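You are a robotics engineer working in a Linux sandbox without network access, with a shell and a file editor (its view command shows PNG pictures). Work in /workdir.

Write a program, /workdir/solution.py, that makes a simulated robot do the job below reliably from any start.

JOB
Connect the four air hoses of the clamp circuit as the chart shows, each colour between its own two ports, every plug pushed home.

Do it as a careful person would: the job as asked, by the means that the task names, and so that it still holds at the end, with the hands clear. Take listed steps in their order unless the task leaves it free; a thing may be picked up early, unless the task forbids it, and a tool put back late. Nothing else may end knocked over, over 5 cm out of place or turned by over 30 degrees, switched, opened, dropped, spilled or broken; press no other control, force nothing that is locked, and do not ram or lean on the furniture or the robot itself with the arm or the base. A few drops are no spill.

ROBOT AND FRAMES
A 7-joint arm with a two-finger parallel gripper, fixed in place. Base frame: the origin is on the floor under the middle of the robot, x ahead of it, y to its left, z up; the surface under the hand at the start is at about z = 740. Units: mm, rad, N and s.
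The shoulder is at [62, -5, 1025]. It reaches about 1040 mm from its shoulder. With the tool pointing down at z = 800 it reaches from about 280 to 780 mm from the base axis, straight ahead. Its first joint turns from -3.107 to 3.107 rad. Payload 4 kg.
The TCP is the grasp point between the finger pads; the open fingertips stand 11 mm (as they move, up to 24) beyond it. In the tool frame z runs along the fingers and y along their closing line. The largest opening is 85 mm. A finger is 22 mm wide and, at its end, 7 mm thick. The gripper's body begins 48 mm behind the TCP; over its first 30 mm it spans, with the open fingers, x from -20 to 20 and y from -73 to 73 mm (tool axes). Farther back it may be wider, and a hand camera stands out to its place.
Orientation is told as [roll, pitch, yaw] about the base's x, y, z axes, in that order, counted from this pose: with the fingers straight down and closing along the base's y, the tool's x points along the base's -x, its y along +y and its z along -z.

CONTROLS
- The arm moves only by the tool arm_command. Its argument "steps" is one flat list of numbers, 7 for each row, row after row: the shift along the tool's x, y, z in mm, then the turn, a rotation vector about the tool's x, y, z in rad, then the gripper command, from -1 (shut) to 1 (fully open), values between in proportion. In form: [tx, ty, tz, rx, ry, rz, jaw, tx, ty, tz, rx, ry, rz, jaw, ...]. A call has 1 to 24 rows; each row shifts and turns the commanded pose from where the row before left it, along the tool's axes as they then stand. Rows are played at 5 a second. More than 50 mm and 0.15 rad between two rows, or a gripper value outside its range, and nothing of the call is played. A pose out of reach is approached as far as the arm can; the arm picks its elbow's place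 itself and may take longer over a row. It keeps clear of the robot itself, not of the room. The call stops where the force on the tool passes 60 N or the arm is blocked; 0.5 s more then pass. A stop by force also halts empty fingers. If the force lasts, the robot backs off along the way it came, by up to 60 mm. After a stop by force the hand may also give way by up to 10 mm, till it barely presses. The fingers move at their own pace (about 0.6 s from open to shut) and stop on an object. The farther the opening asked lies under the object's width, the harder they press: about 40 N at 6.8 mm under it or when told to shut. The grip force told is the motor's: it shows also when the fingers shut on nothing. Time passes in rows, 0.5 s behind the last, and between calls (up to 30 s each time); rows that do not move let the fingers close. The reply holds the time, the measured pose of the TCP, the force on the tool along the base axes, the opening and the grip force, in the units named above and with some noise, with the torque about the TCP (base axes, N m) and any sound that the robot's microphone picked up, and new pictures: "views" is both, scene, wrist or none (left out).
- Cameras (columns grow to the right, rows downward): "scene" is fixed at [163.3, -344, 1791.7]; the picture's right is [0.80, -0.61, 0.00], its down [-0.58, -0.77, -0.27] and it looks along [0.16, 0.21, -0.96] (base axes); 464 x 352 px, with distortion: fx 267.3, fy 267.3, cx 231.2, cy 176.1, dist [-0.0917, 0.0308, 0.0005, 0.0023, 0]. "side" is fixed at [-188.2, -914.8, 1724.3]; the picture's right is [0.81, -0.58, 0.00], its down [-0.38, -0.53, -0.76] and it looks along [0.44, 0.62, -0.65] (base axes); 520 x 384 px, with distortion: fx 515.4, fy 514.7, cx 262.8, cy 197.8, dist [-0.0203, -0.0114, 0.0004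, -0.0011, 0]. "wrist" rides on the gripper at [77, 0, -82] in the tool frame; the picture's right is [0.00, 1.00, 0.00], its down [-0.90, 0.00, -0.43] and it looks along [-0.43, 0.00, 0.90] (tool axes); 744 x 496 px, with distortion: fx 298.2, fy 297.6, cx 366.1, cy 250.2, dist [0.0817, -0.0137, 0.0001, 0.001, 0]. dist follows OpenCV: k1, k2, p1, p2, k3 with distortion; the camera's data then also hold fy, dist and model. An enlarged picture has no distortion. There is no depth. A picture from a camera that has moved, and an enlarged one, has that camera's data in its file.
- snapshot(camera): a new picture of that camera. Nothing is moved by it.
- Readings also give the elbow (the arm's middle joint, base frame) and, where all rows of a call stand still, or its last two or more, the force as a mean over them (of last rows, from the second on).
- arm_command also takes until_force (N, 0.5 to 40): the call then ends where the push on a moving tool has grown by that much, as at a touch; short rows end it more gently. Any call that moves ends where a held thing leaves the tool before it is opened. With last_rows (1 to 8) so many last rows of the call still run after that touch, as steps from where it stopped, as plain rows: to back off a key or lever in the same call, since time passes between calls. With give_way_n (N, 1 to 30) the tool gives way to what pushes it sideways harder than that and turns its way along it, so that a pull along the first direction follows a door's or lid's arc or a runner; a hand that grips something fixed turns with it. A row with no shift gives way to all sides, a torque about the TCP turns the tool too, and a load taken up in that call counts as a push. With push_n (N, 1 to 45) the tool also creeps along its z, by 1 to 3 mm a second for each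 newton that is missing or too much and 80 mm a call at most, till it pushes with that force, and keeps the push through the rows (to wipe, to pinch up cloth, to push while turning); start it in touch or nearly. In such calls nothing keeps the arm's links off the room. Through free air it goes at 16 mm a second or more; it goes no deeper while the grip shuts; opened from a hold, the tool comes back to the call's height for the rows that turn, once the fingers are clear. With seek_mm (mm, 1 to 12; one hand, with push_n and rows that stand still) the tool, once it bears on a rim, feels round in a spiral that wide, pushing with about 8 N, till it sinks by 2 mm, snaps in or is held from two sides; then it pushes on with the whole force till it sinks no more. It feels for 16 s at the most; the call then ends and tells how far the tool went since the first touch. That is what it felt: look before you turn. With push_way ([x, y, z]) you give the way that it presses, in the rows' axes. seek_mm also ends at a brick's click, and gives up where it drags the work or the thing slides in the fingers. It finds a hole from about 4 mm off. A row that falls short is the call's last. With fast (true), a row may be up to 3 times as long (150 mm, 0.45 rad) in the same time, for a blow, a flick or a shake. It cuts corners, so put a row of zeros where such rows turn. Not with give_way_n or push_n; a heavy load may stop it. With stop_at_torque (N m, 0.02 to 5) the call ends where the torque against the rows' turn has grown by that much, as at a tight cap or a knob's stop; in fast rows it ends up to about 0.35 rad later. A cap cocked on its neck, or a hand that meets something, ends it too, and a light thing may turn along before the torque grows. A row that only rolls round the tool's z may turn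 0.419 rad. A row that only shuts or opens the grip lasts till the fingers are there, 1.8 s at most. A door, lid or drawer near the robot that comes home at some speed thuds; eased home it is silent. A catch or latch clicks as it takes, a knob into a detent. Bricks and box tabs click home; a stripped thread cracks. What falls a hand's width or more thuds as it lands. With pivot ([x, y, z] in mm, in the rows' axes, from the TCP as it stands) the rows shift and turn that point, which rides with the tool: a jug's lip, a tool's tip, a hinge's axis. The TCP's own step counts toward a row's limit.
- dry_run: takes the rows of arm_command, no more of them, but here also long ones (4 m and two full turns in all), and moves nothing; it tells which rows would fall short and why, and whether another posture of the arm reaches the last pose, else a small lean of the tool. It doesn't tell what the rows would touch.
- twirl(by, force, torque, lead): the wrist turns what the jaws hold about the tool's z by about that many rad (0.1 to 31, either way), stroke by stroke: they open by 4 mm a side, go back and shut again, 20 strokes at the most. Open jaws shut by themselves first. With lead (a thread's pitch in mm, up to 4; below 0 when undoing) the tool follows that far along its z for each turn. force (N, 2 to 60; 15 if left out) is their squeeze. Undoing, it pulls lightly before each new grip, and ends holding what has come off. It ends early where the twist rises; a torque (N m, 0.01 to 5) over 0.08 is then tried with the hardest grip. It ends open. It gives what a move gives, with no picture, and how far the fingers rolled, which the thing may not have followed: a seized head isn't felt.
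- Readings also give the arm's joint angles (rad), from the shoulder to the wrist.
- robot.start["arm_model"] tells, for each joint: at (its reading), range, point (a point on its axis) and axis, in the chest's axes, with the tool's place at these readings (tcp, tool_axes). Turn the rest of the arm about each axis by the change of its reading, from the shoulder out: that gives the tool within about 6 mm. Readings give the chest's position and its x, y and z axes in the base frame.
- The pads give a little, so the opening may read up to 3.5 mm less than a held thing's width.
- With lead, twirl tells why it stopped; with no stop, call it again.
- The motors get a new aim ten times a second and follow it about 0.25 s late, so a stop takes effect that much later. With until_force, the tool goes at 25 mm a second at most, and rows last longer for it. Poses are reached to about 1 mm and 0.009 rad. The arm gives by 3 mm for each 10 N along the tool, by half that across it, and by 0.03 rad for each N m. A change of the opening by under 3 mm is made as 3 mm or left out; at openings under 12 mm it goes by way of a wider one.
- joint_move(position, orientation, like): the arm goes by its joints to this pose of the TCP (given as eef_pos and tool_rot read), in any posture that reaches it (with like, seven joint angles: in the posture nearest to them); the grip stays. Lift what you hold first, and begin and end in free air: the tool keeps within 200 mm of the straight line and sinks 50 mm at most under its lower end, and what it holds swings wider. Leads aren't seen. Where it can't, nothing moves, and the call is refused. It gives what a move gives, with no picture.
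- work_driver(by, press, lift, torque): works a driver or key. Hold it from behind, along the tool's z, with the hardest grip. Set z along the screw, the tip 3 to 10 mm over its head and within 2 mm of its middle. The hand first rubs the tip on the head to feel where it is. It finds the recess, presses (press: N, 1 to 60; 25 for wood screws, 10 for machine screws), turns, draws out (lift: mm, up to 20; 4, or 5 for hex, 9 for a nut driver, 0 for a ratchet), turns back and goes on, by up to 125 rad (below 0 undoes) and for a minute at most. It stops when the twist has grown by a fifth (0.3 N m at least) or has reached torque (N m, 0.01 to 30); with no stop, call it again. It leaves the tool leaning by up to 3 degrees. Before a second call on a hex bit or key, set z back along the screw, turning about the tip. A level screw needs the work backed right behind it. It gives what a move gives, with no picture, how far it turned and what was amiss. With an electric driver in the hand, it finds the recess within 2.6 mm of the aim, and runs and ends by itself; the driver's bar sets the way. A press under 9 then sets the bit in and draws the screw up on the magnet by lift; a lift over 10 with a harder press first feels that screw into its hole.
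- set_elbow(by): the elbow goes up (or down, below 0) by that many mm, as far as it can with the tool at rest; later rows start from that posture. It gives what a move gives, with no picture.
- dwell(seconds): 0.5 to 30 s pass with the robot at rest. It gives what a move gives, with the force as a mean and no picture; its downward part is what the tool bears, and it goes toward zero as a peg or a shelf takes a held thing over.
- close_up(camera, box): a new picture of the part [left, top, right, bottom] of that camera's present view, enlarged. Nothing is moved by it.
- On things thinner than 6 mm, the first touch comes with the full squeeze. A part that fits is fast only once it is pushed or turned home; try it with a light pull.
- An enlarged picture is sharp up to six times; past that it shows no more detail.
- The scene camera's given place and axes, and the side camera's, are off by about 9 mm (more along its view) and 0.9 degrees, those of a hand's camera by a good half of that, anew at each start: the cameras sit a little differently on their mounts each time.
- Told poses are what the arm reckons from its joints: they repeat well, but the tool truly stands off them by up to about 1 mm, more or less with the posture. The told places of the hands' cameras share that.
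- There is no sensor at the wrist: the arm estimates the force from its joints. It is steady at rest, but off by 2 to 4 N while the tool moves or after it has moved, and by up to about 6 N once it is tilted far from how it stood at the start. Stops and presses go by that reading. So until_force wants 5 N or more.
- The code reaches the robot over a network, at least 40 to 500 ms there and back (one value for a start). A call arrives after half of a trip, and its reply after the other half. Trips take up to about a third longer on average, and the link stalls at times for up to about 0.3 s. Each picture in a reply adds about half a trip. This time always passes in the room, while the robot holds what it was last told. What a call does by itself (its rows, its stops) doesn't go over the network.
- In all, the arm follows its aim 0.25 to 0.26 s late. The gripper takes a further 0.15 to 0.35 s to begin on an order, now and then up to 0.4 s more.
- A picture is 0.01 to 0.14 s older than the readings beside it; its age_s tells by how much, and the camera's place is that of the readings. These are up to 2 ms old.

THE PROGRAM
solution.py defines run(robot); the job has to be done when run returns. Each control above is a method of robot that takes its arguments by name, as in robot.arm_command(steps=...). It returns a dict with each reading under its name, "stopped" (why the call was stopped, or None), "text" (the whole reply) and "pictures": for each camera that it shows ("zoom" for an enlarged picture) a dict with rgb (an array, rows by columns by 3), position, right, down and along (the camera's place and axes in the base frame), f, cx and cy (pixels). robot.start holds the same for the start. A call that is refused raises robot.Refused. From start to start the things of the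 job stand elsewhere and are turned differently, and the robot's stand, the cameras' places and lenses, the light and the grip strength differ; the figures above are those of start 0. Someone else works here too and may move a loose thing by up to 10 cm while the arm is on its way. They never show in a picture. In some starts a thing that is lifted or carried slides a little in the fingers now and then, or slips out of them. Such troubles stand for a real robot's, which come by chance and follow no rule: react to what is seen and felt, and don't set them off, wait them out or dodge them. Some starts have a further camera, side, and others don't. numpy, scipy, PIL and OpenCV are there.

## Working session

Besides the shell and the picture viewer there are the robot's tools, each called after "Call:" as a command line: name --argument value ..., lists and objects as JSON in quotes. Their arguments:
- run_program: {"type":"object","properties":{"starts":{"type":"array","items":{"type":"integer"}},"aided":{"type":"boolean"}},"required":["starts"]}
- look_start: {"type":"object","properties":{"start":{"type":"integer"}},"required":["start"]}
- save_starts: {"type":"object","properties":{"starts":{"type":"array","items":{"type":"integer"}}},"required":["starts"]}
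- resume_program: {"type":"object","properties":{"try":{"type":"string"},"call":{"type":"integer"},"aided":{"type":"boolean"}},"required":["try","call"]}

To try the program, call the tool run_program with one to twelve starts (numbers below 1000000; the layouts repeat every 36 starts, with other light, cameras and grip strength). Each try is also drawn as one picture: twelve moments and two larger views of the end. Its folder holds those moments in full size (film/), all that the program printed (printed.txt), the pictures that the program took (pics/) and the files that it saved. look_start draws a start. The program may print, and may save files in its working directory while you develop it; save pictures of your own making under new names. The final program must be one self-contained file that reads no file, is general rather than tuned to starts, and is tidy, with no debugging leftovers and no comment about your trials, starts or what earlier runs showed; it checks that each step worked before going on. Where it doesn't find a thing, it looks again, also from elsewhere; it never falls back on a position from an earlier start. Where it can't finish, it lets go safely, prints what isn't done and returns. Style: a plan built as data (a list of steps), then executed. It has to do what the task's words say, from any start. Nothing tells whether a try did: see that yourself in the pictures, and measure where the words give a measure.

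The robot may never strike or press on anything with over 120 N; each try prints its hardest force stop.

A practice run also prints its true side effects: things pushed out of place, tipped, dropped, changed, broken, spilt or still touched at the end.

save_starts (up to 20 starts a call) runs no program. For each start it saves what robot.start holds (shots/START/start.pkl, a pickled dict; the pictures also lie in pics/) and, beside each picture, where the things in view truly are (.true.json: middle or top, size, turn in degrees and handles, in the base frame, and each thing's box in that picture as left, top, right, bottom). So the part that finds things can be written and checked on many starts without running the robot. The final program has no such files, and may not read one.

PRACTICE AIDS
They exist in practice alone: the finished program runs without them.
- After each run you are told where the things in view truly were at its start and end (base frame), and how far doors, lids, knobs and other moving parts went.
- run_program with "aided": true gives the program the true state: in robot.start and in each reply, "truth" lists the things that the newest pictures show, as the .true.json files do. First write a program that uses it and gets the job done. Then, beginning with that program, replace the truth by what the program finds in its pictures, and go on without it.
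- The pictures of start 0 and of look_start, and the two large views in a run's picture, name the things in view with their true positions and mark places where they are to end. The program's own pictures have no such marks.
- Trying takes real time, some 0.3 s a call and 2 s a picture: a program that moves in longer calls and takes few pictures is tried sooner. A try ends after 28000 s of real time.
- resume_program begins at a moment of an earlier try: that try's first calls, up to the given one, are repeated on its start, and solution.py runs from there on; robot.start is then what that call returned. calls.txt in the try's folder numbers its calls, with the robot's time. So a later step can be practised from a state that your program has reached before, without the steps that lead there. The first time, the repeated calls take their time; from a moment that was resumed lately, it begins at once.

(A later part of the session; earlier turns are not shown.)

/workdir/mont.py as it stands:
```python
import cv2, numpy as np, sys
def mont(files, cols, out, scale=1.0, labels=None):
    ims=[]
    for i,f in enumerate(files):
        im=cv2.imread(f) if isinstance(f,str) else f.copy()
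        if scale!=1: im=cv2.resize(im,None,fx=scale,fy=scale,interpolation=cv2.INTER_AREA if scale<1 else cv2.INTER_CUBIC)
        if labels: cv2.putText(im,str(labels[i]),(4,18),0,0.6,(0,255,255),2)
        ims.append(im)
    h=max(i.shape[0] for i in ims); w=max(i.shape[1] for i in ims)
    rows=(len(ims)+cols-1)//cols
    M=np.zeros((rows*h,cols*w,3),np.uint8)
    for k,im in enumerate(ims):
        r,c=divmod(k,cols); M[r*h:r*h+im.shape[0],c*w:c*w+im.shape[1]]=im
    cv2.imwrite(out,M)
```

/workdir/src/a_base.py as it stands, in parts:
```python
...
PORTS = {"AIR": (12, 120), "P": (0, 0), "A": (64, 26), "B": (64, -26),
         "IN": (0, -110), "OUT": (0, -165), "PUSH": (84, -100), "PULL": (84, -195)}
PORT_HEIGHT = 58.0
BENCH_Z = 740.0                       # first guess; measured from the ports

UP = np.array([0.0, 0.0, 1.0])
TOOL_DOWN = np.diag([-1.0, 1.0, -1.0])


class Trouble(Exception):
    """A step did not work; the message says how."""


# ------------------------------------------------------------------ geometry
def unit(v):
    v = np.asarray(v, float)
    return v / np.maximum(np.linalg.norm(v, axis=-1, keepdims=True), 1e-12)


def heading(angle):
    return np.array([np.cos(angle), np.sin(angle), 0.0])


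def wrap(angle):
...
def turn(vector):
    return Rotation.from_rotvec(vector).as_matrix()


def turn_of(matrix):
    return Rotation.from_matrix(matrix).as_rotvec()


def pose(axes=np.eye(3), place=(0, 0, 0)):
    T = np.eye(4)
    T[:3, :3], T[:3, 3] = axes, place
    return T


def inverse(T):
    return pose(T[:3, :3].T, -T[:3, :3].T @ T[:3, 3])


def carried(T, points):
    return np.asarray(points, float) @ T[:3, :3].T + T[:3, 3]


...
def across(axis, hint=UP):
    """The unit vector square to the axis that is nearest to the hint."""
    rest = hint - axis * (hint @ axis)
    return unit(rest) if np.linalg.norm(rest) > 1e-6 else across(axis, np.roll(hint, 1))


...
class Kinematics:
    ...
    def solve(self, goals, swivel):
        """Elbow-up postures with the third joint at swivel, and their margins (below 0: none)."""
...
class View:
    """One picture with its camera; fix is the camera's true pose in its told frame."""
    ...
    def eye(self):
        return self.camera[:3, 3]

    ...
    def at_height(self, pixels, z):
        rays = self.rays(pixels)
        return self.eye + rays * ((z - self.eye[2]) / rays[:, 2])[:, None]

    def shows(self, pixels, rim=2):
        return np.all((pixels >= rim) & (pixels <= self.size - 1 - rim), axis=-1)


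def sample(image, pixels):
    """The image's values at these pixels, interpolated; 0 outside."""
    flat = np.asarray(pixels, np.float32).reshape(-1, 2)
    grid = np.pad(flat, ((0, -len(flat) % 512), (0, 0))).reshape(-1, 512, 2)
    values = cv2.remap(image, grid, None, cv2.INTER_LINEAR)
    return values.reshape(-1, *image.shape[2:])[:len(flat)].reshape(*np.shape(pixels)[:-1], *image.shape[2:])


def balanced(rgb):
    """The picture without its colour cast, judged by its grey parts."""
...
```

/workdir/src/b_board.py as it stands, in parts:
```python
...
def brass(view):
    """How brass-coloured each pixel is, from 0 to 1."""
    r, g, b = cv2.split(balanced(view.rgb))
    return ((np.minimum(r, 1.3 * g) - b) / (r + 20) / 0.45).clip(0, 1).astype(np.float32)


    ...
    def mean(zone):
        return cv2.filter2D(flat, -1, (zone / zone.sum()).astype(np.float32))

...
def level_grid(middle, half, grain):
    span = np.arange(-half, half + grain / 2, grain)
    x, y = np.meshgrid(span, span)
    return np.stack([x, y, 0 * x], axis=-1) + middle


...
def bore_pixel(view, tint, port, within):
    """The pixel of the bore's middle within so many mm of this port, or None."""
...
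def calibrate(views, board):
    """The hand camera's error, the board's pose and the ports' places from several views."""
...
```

```bash
cd /workdir; python3 - <<'E'
s=open('src/a_base.py').read()
s=s.replace('''BENCH_Z = 740.0                       # first guess; measured from the ports
''','''BENCH_Z = 740.0                       # first guess; measured from the ports
BENCH = ((-175, 490), (-700, 505))
SUPPLY = ((-23, 91), (87, 151), (0, 46))
BRASS_PARTS = [((x - 11, x + 11), (y - 11, y + 11), (44, PORT_HEIGHT)) for x, y in PORTS.values()] + [
    ((-43, -24), (28, 40), (24, 37)), ((-43, -24), (-40, -28), (24, 37)),       # silencers
    ((-9, 7), (-210, -186), (24, 40))]                                          # throttle screw
BLOCKS = BRASS_PARTS + [
    SUPPLY,
    ((-46, 130), (-278, 180), (0, 13)),                                         # plate
    ((43, 86), (99, 143), (44, 58)),                                            # gauge
    ((-26, 87), (-53, 53), (0, 46)), ((86, 120), (-25, 25), (0, 50)),           # valve, its button
    ((-25, 23), (-189, -82), (0, 46)),                                          # throttle
    ((51, 103), (-211, -81), (0, 46)), ((72, 96), (-254, -210), (18, 42)),      # cylinder, its rod
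    ((485, 560), (-700, 505), (0, 90))]                                         # back rail
CHART_FOOT, CHART_TOP, CHART_SPAN = (240, 0), (385, 280), (-262, 162)

# A plug, along its axis from the middle of the coloured sleeve.
SLEEVE_RADIUS, SLEEVE_HALF, STEM_END, FERRULE_END = 7.5, 13.0, 26.0, -23.0
HUES = {"red": 2.5, "yellow": 44.5, "green": 135.0, "blue": 219.5}
''')
open('src/a_base.py','w').write(s)
E
cat > src/c_plugs.py <<'E'
# ------------------------------------------------------------------ finding plugs and hoses
class Plug:
    """The middle of a plug's sleeve and the axis towards its stem."""

    def __init__(self, middle, axis):
        self.middle, self.axis = np.array(middle, float), unit(axis)

    def at(self, along):
        return self.middle + np.multiply.outer(along, self.axis)

    def moved(self, T):
        return Plug(carried(T, self.middle), T[:3, :3] @ self.axis)

    def off(self, other):
        return (np.linalg.norm(self.middle - other.middle),
                np.arccos(np.clip(self.axis @ other.axis, -1, 1)))


def corners(box):
    return np.array(list(itertools.product(*box)), float)


def ramp(values, low, high):
    return ((values - low) / (high - low)).clip(0, 1)


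class Tint:
    """One hose colour in one view: share (0 to 1) says where it is, strength marks its edges."""

    def __init__(self, view, colour, board):
        self.view = view
        rgb = balanced(view.rgb)
        hue, saturation, value = cv2.split(cv2.cvtColor(cv2.GaussianBlur(rgb, (0, 0), 0.6), cv2.COLOR_RGB2HSV))
        off = (hue - HUES[colour] + 180) % 360 - 180
        if colour == "yellow":
            share = ramp(off, -8, -4) * ramp(off, 22, 14) * ramp(saturation, 0.35, 0.6)
            alike, strict = BRASS_PARTS, ramp(off + 25 * (saturation - 0.72), -3.5, -0.5)
        else:
            share = ramp(np.abs(off), 22, 12) * ramp(saturation, 0.25, 0.5)
            alike, strict = [SUPPLY] * (colour == "blue"), ramp(off + 25 * (saturation - 0.66), -3.5, -0.5)
        doubtful = np.zeros(hue.shape, np.uint8)
        for box in alike:
            points = carried(board, corners(box))
            if view.depth(points).max() > 10:
                cv2.fillConvexPoly(doubtful, cv2.convexHull(view.pixels(points).round().astype(np.int32)), 1)
        doubtful = cv2.dilate(doubtful, np.ones((5, 5), np.uint8)) > 0
        gate = np.where(doubtful, strict, 1) * ramp(value, 14, 30)
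        self.share = (share * gate).astype(np.float32)
        pure = cv2.cvtColor(np.float32([[[HUES[colour], 1, 1]]]), cv2.COLOR_HSV2RGB)[0, 0]
        near = cv2.dilate(self.share, np.ones((5, 5), np.uint8))
        self.strength = ((rgb @ unit(pure - pure.mean())).clip(0) * np.where(doubtful, strict, near)).astype(np.float32)

    def blobs(self, z):
        """The middles of patches that are as thick as a sleeve at about this height."""
        view = self.view
        solid = cv2.morphologyEx((self.share > 0.5).astype(np.uint8), cv2.MORPH_CLOSE, np.ones((2, 2), np.uint8))
        solid = np.roll(solid, (-1, -1), axis=(0, 1))
        thickness = cv2.distanceTransform(solid, cv2.DIST_L2, cv2.DIST_MASK_PRECISE)
        rows, columns = np.nonzero(thickness > 1.5)
        if not len(rows):
            return np.zeros((0, 2))
        depth = view.depth(view.at_height(np.c_[columns, rows], z))
        core = np.zeros(solid.shape, bool)
        core[rows, columns] = (depth > 0) & (thickness[rows, columns] * depth / view.f[0] > 4.2)
        labels, count = ndimage.label(ndimage.binary_dilation(core, iterations=2))
        return np.array(ndimage.center_of_mass(core, labels, range(1, count + 1))).reshape(-1, 2)[:, ::-1]


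def outline(plug, eye):
    """Points on the sleeve's outline as seen from the eye, and points a little outside them."""
    to_eye = eye - plug.middle
    height = to_eye @ plug.axis
    front = across(plug.axis, unit(to_eye))
    side = np.cross(plug.axis, front)
    edge = np.arccos(min(1.0, SLEEVE_RADIUS / max(to_eye @ front, 1e-6)))
    points, outwards = [], []
    for sign in (1, -1):
        spoke = np.cos(edge) * front + sign * np.sin(edge) * side
        points.append(plug.at(np.linspace(-11, 11, 12)) + SLEEVE_RADIUS * spoke)
        outwards.append(np.tile(spoke, (12, 1)))
        angles = np.linspace(-1.15, 1.15, 11)[:, None] + np.pi * (sign * height > SLEEVE_HALF)
        spokes = np.cos(angles) * front + np.sin(angles) * side
        rim = plug.at(sign * (SLEEVE_HALF - 0.15)) + (SLEEVE_RADIUS - 0.45) * spokes
        normal = unit(np.cross(np.cross(plug.axis, spokes), rim - eye))
        points.append(rim)
        outwards.append(normal * np.sign(np.sum(normal * (rim - plug.middle), axis=1))[:, None])
    return np.concatenate(points), np.concatenate(outwards)


def edges_near(plug, tint, reach):
    """The outline's points, their outward normals, the colour's edge beside each, and which have one."""
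    view = tint.view
    points, outwards = outline(plug, view.eye)
    pixels = view.pixels(points)
    normals = unit(view.pixels(points + outwards) - pixels)
    scale = view.f[0] / max(view.depth(plug.middle), 20.0)
    width = max(1.0, 0.2 * scale)
    steps = np.arange(-max(reach * scale, 2.0), max(reach * scale, 2.0) + 0.1, width / 4)
    line = pixels[:, None] + steps[:, None] * normals[:, None]
    inner, outer = (sample(tint.strength, line + s * width * normals[:, None]) for s in (-1, 1))
    inside, outside = (sample(tint.share, line + s * 2 * width * normals[:, None]) for s in (-1, 1))
    drop = (inner - outer).clip(0) * (inside > 0.5) * (outside < 0.6)
    weight = (drop - 0.7 * drop.max(axis=1, keepdims=True)).clip(0)
    weight *= np.abs(steps - steps[drop.argmax(axis=1)][:, None]) < 1.5 * width
    offset = weight @ steps / weight.sum(axis=1).clip(1e-6)
    found = (drop.max(axis=1) > 3) & view.shows(pixels)
    return points, normals, pixels + offset[:, None] * normals, found, np.abs(offset) / scale


def fit_sleeve(plug, tints, reaches=(4, 2.5, 1.5, 1), prior=None):
    """The plug moved onto the colour's edges, and the share of its outline that lies on them.

    prior(plug) gives further residuals, for what is known beside the pictures."""
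    for reach in reaches:
        seen = [(tint.view, *edges_near(plug, tint, reach)[:4]) for tint in tints]
        if sum(found.sum() for *_, found in seen) < 10:
            return plug, 0.0
        first = across(plug.axis)
        tilts = np.stack([first, np.cross(plug.axis, first)])

        def change(x, plug=plug, tilts=tilts):
            R = turn(x[3:] @ tilts / 13)
            return pose(R, plug.middle + x[:3] - R @ plug.middle)

        def misses(x, plug=plug, seen=seen):
            T = change(x)
            parts = [np.sum((view.pixels(carried(T, points[found])) - edge[found]) * normals[found], axis=1)
                     * view.depth(plug.middle) / view.f[0] for view, points, normals, edge, found in seen]
            return np.concatenate(parts + [x * 0.02] + ([prior(plug.moved(T))] if prior else []))

        plug = plug.moved(change(least_squares(misses, np.zeros(5), loss="cauchy", f_scale=0.15 * reach,
                                               diff_step=1e-4, max_nfev=12).x))
    shares = []
    for tint in tints:
        *_, found, off = edges_near(plug, tint, 1.5)
        shares.append(np.mean(found & (off < 0.8)))
    return plug, np.mean(sorted(shares)[-2:])


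def best_axis(middle, tints):
    """The direction in which a sleeve about this middle covers the most colour."""
    k = np.arange(150) + 0.5
    z = k / len(k)
    axes = np.c_[np.sqrt(1 - z * z) * np.cos(2.4 * k), np.sqrt(1 - z * z) * np.sin(2.4 * k), z]
    first = unit(np.cross(axes, [0.01, 0.02, 1]))
    second = np.cross(axes, first)
    points = np.stack([middle + along * axes + 6.3 * (np.cos(a) * first + np.sin(a) * second)
                       for along in (-11.5, -6, 6, 11.5) for a in np.arange(8) * np.pi / 4], axis=1)
    return axes[np.argmax(sum(sample(t.share, t.view.pixels(points)).mean(axis=1) for t in tints))]


def hose_behind(plug, tints):
    """How much more hose shows behind the plug than before it, from -1 to 1."""
    along = np.linspace(26, 36, 6)
    votes = []
    for tint in tints:
        side = unit(np.cross(plug.axis, tint.view.eye - plug.middle))
        spread = np.multiply.outer(np.outer(1 + 0.25 * (along - 26), np.linspace(-1, 1, 7)), side)
        ends = [tint.view.pixels(plug.at(sign * along)[:, None] + spread) for sign in (-1, 1)]
        behind, before = (sample(tint.share, end).max(axis=1).mean() for end in ends)
        votes.append(behind - before)
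    return np.mean(votes)


def crossing(eyes, rays):
    """The point nearest to these rays and how far it is from them."""
    squares = np.eye(3) - rays[:, :, None] * rays[:, None, :]
    point = np.linalg.solve(squares.sum(axis=0) + 1e-9 * np.eye(3), np.einsum("nij,nj->i", squares, eyes))
    return point, np.linalg.norm(np.einsum("nij,nj->ni", squares, point - eyes), axis=1).max()


def find_plugs(tints, board):
    """The plugs of one colour that at least two views agree on, best first."""
    bench = board[2, 3]
    rays = [tint.view.rays(blobs) if len(blobs := tint.blobs(bench + 10)) else [] for tint in tints]
    guesses = []
    for i, j in itertools.combinations(range(len(tints)), 2):
        for a, b in itertools.product(rays[i], rays[j]):
            point, miss = crossing(np.array([tints[i].view.eye, tints[j].view.eye]), np.array([a, b]))
            x, y, z = carried(inverse(board), point)
            on_chart = x > CHART_FOOT[0] and CHART_SPAN[0] < y < CHART_SPAN[1]
            if miss < 4 and a @ b < 0.985 and -2 < z < 150 and not on_chart:
                guesses.append((miss, point))
    plugs, tried = [], []
    for _, point in sorted(guesses, key=lambda guess: guess[0])[:24]:
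        if any(np.linalg.norm(point - other) < 4 for other in tried):
            continue
        tried.append(point)
        plug, quality = fit_sleeve(Plug(point, best_axis(point, tints)), tints)
        behind = hose_behind(plug, tints)
        if quality > 0.5 and plug.middle[2] > bench + 4:
            plug = Plug(plug.middle, plug.axis * (1 if behind >= 0 else -1))
            plug.quality, plug.sureness = quality, abs(behind)
            plugs.append(plug)
    kept = []
    for plug in sorted(plugs, key=lambda plug: -plug.quality):
        if all(plug.off(other)[0] > 13 for other in kept):
            kept.append(plug)
    return kept


def hose_points(tints, board):
    """Points that show the colour in every view that has them in sight (three at least)."""
    bench, clouds = board[2, 3], []
    for tint in tints[:2]:
        mask = (tint.share > 0.5).astype(np.uint8)
        thickness = cv2.distanceTransform(mask, cv2.DIST_L2, 3)
        rows, columns = np.nonzero((thickness >= cv2.dilate(thickness, np.ones((3, 3))) - 0.3) & (mask > 0))
        if not len(rows):
            continue
        pixels = np.c_[columns, rows][::max(1, len(rows) // 1200)]
        low, high = (tint.view.at_height(pixels, bench + z) for z in (1, 150))
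        points = low[:, None] + np.linspace(0, 1, 100)[:, None] * (high - low)[:, None]
        votes = np.min([sample(t.share, t.view.pixels(points)) for t in tints], axis=0)
        votes = ndimage.uniform_filter1d(votes, 3, axis=1, mode="nearest") * np.linspace(1, 0.8, 100)
        best = points[np.arange(len(points)), votes.argmax(axis=1)]
        clouds.append(best[votes.max(axis=1) > 0.35])
    cloud = np.concatenate(clouds + [np.zeros((0, 3))])
    return cloud[np.unique(np.round(cloud / 4), axis=0, return_index=True)[1]]


E
cat src/a_base.py src/b_board.py src/c_plugs.py > core.py
cat > t5.py <<'E'
import pickle,time,numpy as np
from core import *
np.set_printoptions(precision=1,suppress=True,linewidth=170)
for s in (1,4,6,12,14,16,18,19):
    d=pickle.load(open(f'runs/010_start{s}/survey.pkl','rb')); fix,board,ports=d['res']
    t=d['truth']; t=t['things'] if isinstance(t,dict) else t
    views=[View(p,fix) for p in d['raw'][1:]]
    for col in HUES:
        side=1 if col in('red','green') else -1
        vs=[v for v in views if abs(carried(inverse(board),v.at_height([[366,200]],740)[0])[1]-(290 if side>0 else -390))<60]
        if len(vs)<2: continue
        t0=time.time(); pl=find_plugs([Tint(v,col,board) for v in vs],board)
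        tr=[x for x in t if x['name']==col+' hose plug']; o=''
        for p in pl:
            x=min(tr,key=lambda x:np.linalg.norm(p.middle-x['centre']))
            o+=f"{p.at(1.5)-x['centre']} {(np.degrees(np.arctan2(p.axis[1],p.axis[0]))-x['yaw']+90)%180-90:.0f} {np.degrees(np.arcsin(p.axis[2])):.0f} q{p.quality:.2f} s{p.sureness:.1f} {'' if (board[:3,1]@p.axis)*side<0 else 'FLIP'}| "
        print(s,col[0],o,f'{time.time()-t0:.1f}s')
E
python3 t5.py
```

```text
1 r  0.2s
1 y [ 0.2 -0.1  1.1] -4 5 q0.95 s0.9 | [0.3 0.7 0.6] 11 2 q0.87 s0.9 |  0.2s
1 g  0.1s
1 b  0.1s
4 r [ 0.7 -8.2 11.6] -40 -50 q0.73 s0.2 | [-1.6 -2.8  2. ] -1 -22 q0.61 s0.8 |  0.2s
4 y [0.  0.8 7.9] 12 -58 q0.67 s0.3 | [-0.4 -1.9  8.6] 30 -56 q0.55 s0.2 |  0.2s
4 g  0.1s
4 b [ 0.9  1.8 -0.5] 1 -6 q0.75 s1.0 | [0.4 3.9 5.3] -27 -43 q0.59 s0.1 |  0.2s
6 r [-1.3  0.4 -0.7] 3 3 q0.78 s1.0 |  0.1s
6 y [2.1 0.9 9.4] 7 -57 q0.63 s0.3 |  0.2s
6 g [1.  0.6 2. ] -4 -19 q0.80 s0.8 | [-1.4 -2.3  8.8] -63 -58 q0.70 s0.3 |  0.2s
6 b  0.2s
12 r [ 3.9 -1.9 10.8] -14 -48 q0.59 s0.2 | [ 4.7 -3.6  5.7] -26 -31 q0.58 s0.4 |  0.2s
12 y [ 1.8 -1.8 10.5] -87 -44 q0.60 s0.3 | [-1.6 -1.2  8.9] -76 -42 q0.57 s0.3 |  0.2s
12 g  0.1s
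12 b [-2.2 -0.4 11.2] -9 -54 q0.59 s0.1 | [-0.2  0.8  2.2] 59 74 q0.57 s0.3 FLIP|  0.2s
14 r [ 3.4  3.9 10.8] 89 74 q0.74 s0.4 FLIP| [ 0.1  1.1 11.3] 16 71 q0.65 s0.2 FLIP|  0.2s
14 y [0.9 1.7 2.3] 16 -17 q0.61 s0.8 |  0.2s
14 g [-2.4  3.5 10.8] -84 73 q0.76 s0.1 FLIP| [-6.7 -1.7 10.1] 22 -52 q0.63 s0.1 |  0.2s
14 b [-3.8 -0.5 10. ] -38 -53 q0.53 s0.1 |  0.1s
16 y [ 0.4 -0.9  1.4] -87 -54 q0.63 s0.0 | [2.2 0.1 9.5] 26 -53 q0.58 s0.2 |  0.2s
16 b  0.2s
18 r [ 1.3  2.4 11.6] 45 80 q0.77 s0.2 |  0.2s
18 y [-0.3  0.5  0.8] -1 -4 q0.88 s1.0 | [-0.6  0.3  0.8] 14 -4 q0.82 s1.0 |  0.2s
18 g [-6.6  3.3 10. ] -89 60 q0.52 s0.4 FLIP|  0.1s
18 b [-0.3 -0.7  0.7] 81 -3 q0.85 s1.0 |  0.2s
19 r [1.9 0.  9.3] -25 -48 q0.66 s0.3 | [-1.3 -0.2  9. ] -47 -52 q0.54 s0.2 |  0.3s
19 y [-3.3  1.3  9.1] -21 -47 q0.53 s0.1 |  0.2s
19 g [-2.3  3.5 10.9] -56 76 q0.75 s0.1 | [-6.6  0.3 11.8] 41 56 q0.61 s0.1 FLIP|  0.2s
19 b [-11.2  -8.2  16.8] -88 55 q0.54 s0.7 FLIP|  0.1s
```

```bash
cd /workdir; python3 - <<'E'
s=open('src/c_plugs.py').read()
a=s.index('def best_axis'); b=s.index('def hose_behind')
s=s[:a]+'''def best_axis(middle, tints):
    """The direction in which a sleeve about this middle best matches the coloured patches."""
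    k = np.arange(300) + 0.5
    z = k / len(k)
    axes = np.c_[np.sqrt(1 - z * z) * np.cos(2.4 * k), np.sqrt(1 - z * z) * np.sin(2.4 * k), z]
    score = np.zeros(len(axes))
    for tint in tints:
        sight = unit(middle - tint.view.eye)
        plane = np.stack([across(sight), np.cross(sight, across(sight))])
        offsets = level_grid(np.zeros(3), 16, 1.0).reshape(-1, 3)[:, :2] @ plane
        cosine = np.abs(axes @ sight)[:, None]
        side = unit(np.cross(axes, sight))
        room = SLEEVE_RADIUS ** 2 - (side @ offsets.T) ** 2
        length = SLEEVE_HALF * np.sqrt(1 - cosine ** 2) + cosine * np.sqrt(room.clip(0))
        inside = (room > 0) & (np.abs(np.cross(side, sight) @ offsets.T) < length)
        score += inside @ (sample(tint.share, tint.view.pixels(middle + offsets)) - 0.5)
    return axes[score.argmax()]


'''+s[b:]
open('src/c_plugs.py','w').write(s)
E
cat src/a_base.py src/b_board.py src/c_plugs.py > core.py; python3 t5.py | head -20
cat > t6.py <<'E'
import pickle,time,numpy as np
from core import *
from mont import mont
d=pickle.load(open(f'runs/010_start1/survey.pkl','rb')); fix,board,ports=d['res']
ims=[]
for p in d['raw'][-5:-1]:
    v=View(p,fix); im=v.rgb.astype(np.uint8)[...,::-1].copy()
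    for col in HUES:
        t=Tint(v,col,board); im[t.share>0.5]//=2; im[t.share>0.5]+=100
        for b in t.blobs(750): cv2.circle(im,tuple(b.astype(int)),12,(255,0,255),1)
    ims.append(im)
mont(ims,2,'v/a.png',0.9)
E
python3 t6.py
```

```text
1 r [-0.2 -0.2  0.5] -7 -2 q0.77 s1.0 | [-0.8  0.7  0.3] 1 -5 q0.66 s1.0 |  0.2s
1 y [ 0.2 -0.2  1.1] -4 5 q0.96 s0.9 | [0.3 0.7 0.5] 11 2 q0.87 s0.9 |  0.4s
1 g [ 0.1 -0.4 -0.4] 8 2 q0.62 s1.0 |  0.2s
1 b  0.2s
4 r [-1.4 -2.5  1.6] 1 -3 q0.87 s1.0 | [-0.1 -6.   7.7] 6 20 q0.61 s0.9 |  0.4s
4 y [-2.   0.3 -0.3] 14 -7 q0.88 s1.0 | [-3.4 -0.2 -0.4] 1 -3 q0.80 s1.0 |  0.3s
4 g [0.7 1.3 1.4] 18 -12 q0.61 s0.9 |  0.1s
4 b [-0.1  1.4 -0.3] -7 -8 q0.88 s1.0 | [ 1.1  1.7 -0.8] 2 -4 q0.78 s1.0 |  0.3s
6 r [-1.5  0.2 -1.3] 3 6 q0.76 s1.0 |  0.2s
6 y [ 0.5 -1.   1.2] 10 -8 q0.90 s1.0 | [ 1.  -0.7  1. ] -0 -7 q0.87 s1.0 |  0.2s
6 g [0.8 0.4 0.8] -1 -8 q0.86 s1.0 | [-0.2 -0.2  0.9] -72 -8 q0.83 s1.0 |  0.3s
6 b [ 0.7 -1.6  1.7] -14 -16 q0.76 s1.0 | [ 0.3 -2.2  0.5] -3 -11 q0.63 s1.0 |  0.4s
12 r [ 2.4 -1.9  1.9] -1 -3 q0.79 s1.0 | [ 3.2 -2.4  2.9] 19 38 q0.55 s0.6 |  0.3s
12 y [-0.7 -2.4  2.7] 78 -6 q0.89 s1.0 | [-1.6 -1.6  1.9] -73 -0 q0.84 s1.0 |  0.4s
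12 g [1.1 1.  1.4] 9 5 q0.72 s0.9 |  0.3s
12 b [-0.7 -2.2  3.2] -1 -7 q0.88 s1.0 | [-0.9 -1.3  2.7] 10 -6 q0.88 s1.0 |  0.3s
14 r [ 0.4 -0.2  5.5] -3 21 q0.70 s0.8 | [1.7 0.4 6.2] -1 21 q0.66 s0.8 |  0.4s
14 y [0.7 0.9 1.8] -0 -2 q0.79 s1.0 | [1.5 1.4 1.2] 12 -0 q0.76 s1.0 |  0.5s
14 g [-0.8 -1.1  3.8] 21 -33 q0.79 s0.5 | [-2.8 -1.5  3.6] 1 -34 q0.68 s0.3 |  0.4s
14 b [ 0.5 -0.7  2. ] -8 -5 q0.65 s1.0 |  0.3s
```

View /workdir/v/a.png

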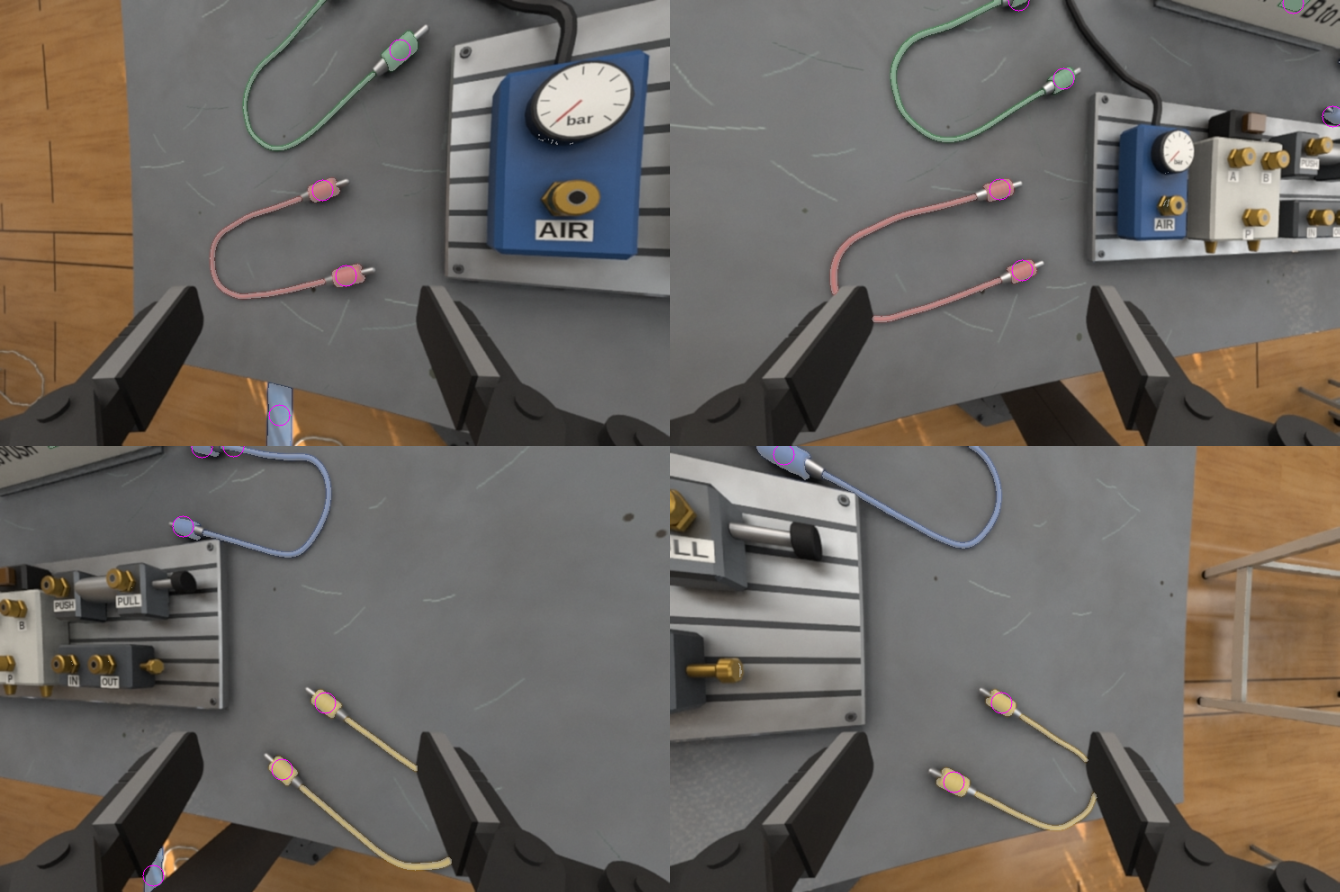

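```bash
cd /workdir; cat > t7.py <<'E'
import pickle,time,numpy as np
from core import *
np.set_printoptions(precision=1,suppress=True,linewidth=170)
for s in (4,12,14):
    d=pickle.load(open(f'runs/010_start{s}/survey.pkl','rb')); fix,board,ports=d['res']
    for p in d['raw']:
        v=View(p,fix); t=brass(v); e=[]
        for k,P in ports.items():
            u=bore_pixel(v,t,P,8)
            if u is not None: e.append(u-v.pixels(P))
        if e: print(s,p['age_s'],len(e),np.mean(e,0),np.std(e,0),end=' | ')
    print()
E
python3 t7.py; python3 - <<'E'
import json,glob
for f in sorted(glob.glob('/workdir/runs/010_start14/pics/*wrist.json'))[:3]: print(json.load(open(f)))
E
head -8 runs/010_start14/calls.txt
```

```text
4 0.017 8 [-2.1  0.9] [0.5 0.6] | 4 0.025 8 [0.2 0.5] [0.1 0.2] | 4 0.044 8 [ 0.1 -0.2] [0.2 0.4] | 4 0.047 8 [-0.2 -0.2] [0.2 0.2] | 4 0.024 8 [-0.7  0.2] [0.5 0.2] | 4 0.028 8 [ 0.3 -0.3] [0.3 0.2] | 4 0.031 1 [  3.7 -11.5] [0. 0.] | 4 0.032 6 [ 2.2 -6.8] [0.6 0.7] | 4 0.034 4 [2.1 7.6] [0.3 0.4] | 4 0.036 6 [1.4 1.3] [0.3 0.1] | 
12 0.03 8 [1.  2.9] [0.5 0.2] | 12 0.053 8 [ 0.3 -0.1] [0.2 0.2] | 12 0.054 8 [-0.3 -0.3] [0.2 0.2] | 12 0.028 8 [-0.3  0.3] [0.2 0.3] | 12 0.05 8 [0.3 0.1] [0.4 0.1] | 12 0.053 1 [ 2.2 -9.4] [0. 0.] | 12 0.053 5 [-0.6 -4.9] [0.9 0.5] | 12 0.023 4 [0.1 6.2] [0.5 0.2] | 
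14 0.036 7 [ 0.6 -1. ] [0.2 0.1] | 14 0.039 8 [0.  0.3] [0.  0.1] | 14 0.02 8 [0.1 0. ] [0.1 0.1] | 14 0.031 8 [ 0.  -0.1] [0.1 0.1] | 14 0.022 8 [-0.2 -0.2] [0.2 0.1] | 14 0.015 1 [1.2 3.3] [0. 0.] | 14 0.046 4 [0.3 1.8] [0.1 0.1] | 14 0.014 4 [-0.7 -2.3] [0.3 0.1] | 14 0.035 6 [-0.6 -0. ] [0.1 0.1] | 
{'position': [176.8, -367.8, 1149.7], 'right': [0.0008, 1.0, 0.0004], 'down': [0.9022, -0.0009, 0.4315], 'along': [0.4314, -0.0001, -0.9022], 'f': 298.2, 'cx': 366.1, 'cy': 250.2, 'fy': 297.6, 'dist': [0.0817, -0.0137, 0.0001, 0.001, 0], 'model': 'radial', 'age_s': 0.021}
{'position': [358.1, -291.1, 1136.6], 'right': [-0.6321, -0.7749, -0.0043], 'down': [-0.764, 0.6222, 0.1708], 'along': [-0.1297, 0.1112, -0.9853], 'f': 298.2, 'cx': 366.1, 'cy': 250.2, 'fy': 297.6, 'dist': [0.0817, -0.0137, 0.0001, 0.001, 0], 'model': 'radial', 'age_s': 0.036}
{'position': [540.4, -138.0, 1024.4], 'right': [-0.0075, -1.0, 0.0002], 'down': [-0.9853, 0.0075, 0.1704], 'along': [-0.1704, 0.0011, -0.9854], 'f': 298.2, 'cx': 366.1, 'cy': 250.2, 'fy': 297.6, 'dist': [0.0817, -0.0137, 0.0001, 0.001, 0], 'model': 'radial', 'age_s': 0.039}
1 7.2 s joint_move
2 7.4 s snapshot
3 10.1 s joint_move
4 10.3 s snapshot
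5 16.1 s joint_move
6 16.4 s snapshot
7 30.1 s joint_move
8 30.3 s snapshot
```

```bash
cd /workdir; cat > t8.py <<'E'
import pickle,time,numpy as np
from core import *
np.set_printoptions(precision=1,suppress=True,linewidth=170)
for s in (1,4,6,12,14,16,18,19):
    d=pickle.load(open(f'runs/010_start{s}/survey.pkl','rb')); fix,board,ports=d['res']
    views=[View(p) for p in d['raw']]
    fix,board,ports=d['res']=calibrate(views,board); pickle.dump(d,open(f'runs/010_start{s}/survey.pkl','wb'))
    E=[]
    for v in views:
        t=brass(v); e=[u-v.pixels(P) for P in ports.values() if (u:=bore_pixel(v,t,P,4)) is not None]
        if e: E.append(np.abs(np.mean(e,0)).max())
    print(s,fix[:3,3],turn_of(fix[:3,:3])*1000,board[:3,3],round(np.degrees(np.arctan2(board[1,0],board[0,0])),2),np.array(E),np.abs(np.array([carried(inverse(board),p)-[*PORTS[k],58] for k,p in ports.items()])).max().round(2))
E
python3 t8.py; python3 t5.py | sed 's/ s[01].[0-9] //g' | tail -24
```

```text
1 [ 8.3 -0.4  8.9] [-3.7  1.3 -0.6] [ 380.  -379.9  740.4] -44.96 [0.3 0.3 0.1 0.2 0.4 0.1 0.2 0.6 0.1 0.1] 0.29
4 [7.1 3.5 2.1] [5.7 0.9 4.5] [ 379.6 -380.2  740.8] -44.95 [0.4 0.5 0.3 0.7 1.2 0.7 0.1 1.2 0.3 0.5] 0.28
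6 [4.1 7.3 1.2] [-0.3  2.8  3. ] [388.1  -0.3 740.5] 0.01 [0.2 0.2 0.1 0.1 0.4 0.4 0.1 0.1] 0.2
12 [ 1.9  2.6 -1.4] [ 7.5 12.5  2.7] [387.9  -0.7 741.5] -0.13 [0.2 0.2 0.4 0.7 0.5 0.2 0.1 0.2] 0.32
14 [3.8 2.7 7.1] [-5.5  0.8 -5.4] [488.  -99.7 740.7] -0.01 [0.3 0.3 0.2 0.2 0.3 0.2 0.2 0.2 0.2] 0.31
16 [  0.3   0.5 -12.1] [-0.9 -8.4 -6.3] [387.9 -50.  740.4] -0.02 [0.1 0.1 0.1 0.2 0.2 0.1 0.1 0.3 0.1] 0.23
18 [ 1.7  4.8 -9.5] [-2.5  7.1 -2.3] [437.3 -50.1 740.6] -0.01 [0.2 0.1 0.1 0.1 0.  0.2 0.2 0.2 0.  0.4] 0.23
19 [1.5 2.3 2.7] [-7.7 -0.9  0.8] [438.2 -99.7 740. ] 0.04 [0.2 0.1 0.1 0.2 0.1 0.2 0.1 0.2 0.3] 0.18
4 g  0.2s
4 b [-0.   0.3 -0.3] -8 -7 q0.86| [ 0.4 -0.3 -1.9] 5 2 q0.74|  0.5s
6 r [-0.7 -0.6 -0.3] 3 4 q0.80|  0.2s
6 y [ 0.3 -0.9  1.2] 10 -8 q0.90| [ 0.7 -1.2  1. ] -0 -7 q0.87|  0.2s
6 g [ 0.8 -0.2  0.7] -1 -7 q0.83| [ 0.  -0.1  0.9] -72 -9 q0.83|  0.3s
6 b [ 0.5 -1.1  1.8] -13 -15 q0.76| [ 0.5 -0.7  0.7] -1 -5 q0.59|  0.2s
12 r [ 0.6 -0.3  0.9] -8 -3 q0.88| [ 0.8 -1.   2.5] -1 -12 q0.79|  0.2s
12 y [ 0.2 -0.5  2.4] 76 -2 q0.88| [-0.4 -1.1  1.8] -74 1 q0.86|  0.2s
12 g [ 0.7 -0.8  1.9] 9 2 q0.67|  0.1s
12 b [ 0.4 -1.1  3.3] -2 -7 q0.89| [ 0.  -1.3  1.8] 9 -2 q0.87|  0.2s
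14 r [0.4 0.5 1.1] -9 -7 q0.89| [ 0.7 -0.3  5.5] -3 22 q0.70|  0.3s
14 y [0.6 0.2 1. ] -1 -1 q0.77| [0.5 0.6 1. ] 12 -0 q0.75|  0.4s
14 g [-0.5 -1.   3.8] 21 -33 q0.82| [-2.4 -0.9  3.2] -0 -33 q0.70|  0.2s
14 b [-0.1 -0.4  2.2] -8 -6 q0.66|  0.2s
16 y [0.4 0.  0.9] 11 -2 q0.84| [ 1.9 -2.9  4.3] -35 41 q0.62|  0.3s
16 b [-0.1 -0.5  0.6] -6 -1 q0.64| [-0.4 -0.4  0.6] 4 0 q0.64|  0.5s
18 r [-1.  -1.1  3.3] 5 -34 q0.83| [-0.1 -0.6  0.8] -6 2 q0.80|  0.5s
18 y [-0.3  0.5  0.8] -1 -4 q0.89| [-0.6  0.3  0.6] 15 -4 q0.84|  0.4s
18 g [-2.2  0.4  3. ] -11 32 q0.61|  0.2s
18 b [-0.1 -0.5  0.3] 82 -1 q0.83|  0.2s
19 r [0.6 0.3 0.9] -7 -3 q0.89| [0.8 0.6 0.8] -50 -1 q0.71|  0.3s
19 y [0.5 0.  1.3] -2 -5 q0.88| [0.4 0.2 0.5] 12 0 q0.67|  0.3s
19 g [0.1 0.7 0.5] 17 -4 q0.82| [-2.  -0.1  2.7] -1 -35 q0.70|  0.4s
19 b  0.3s
```

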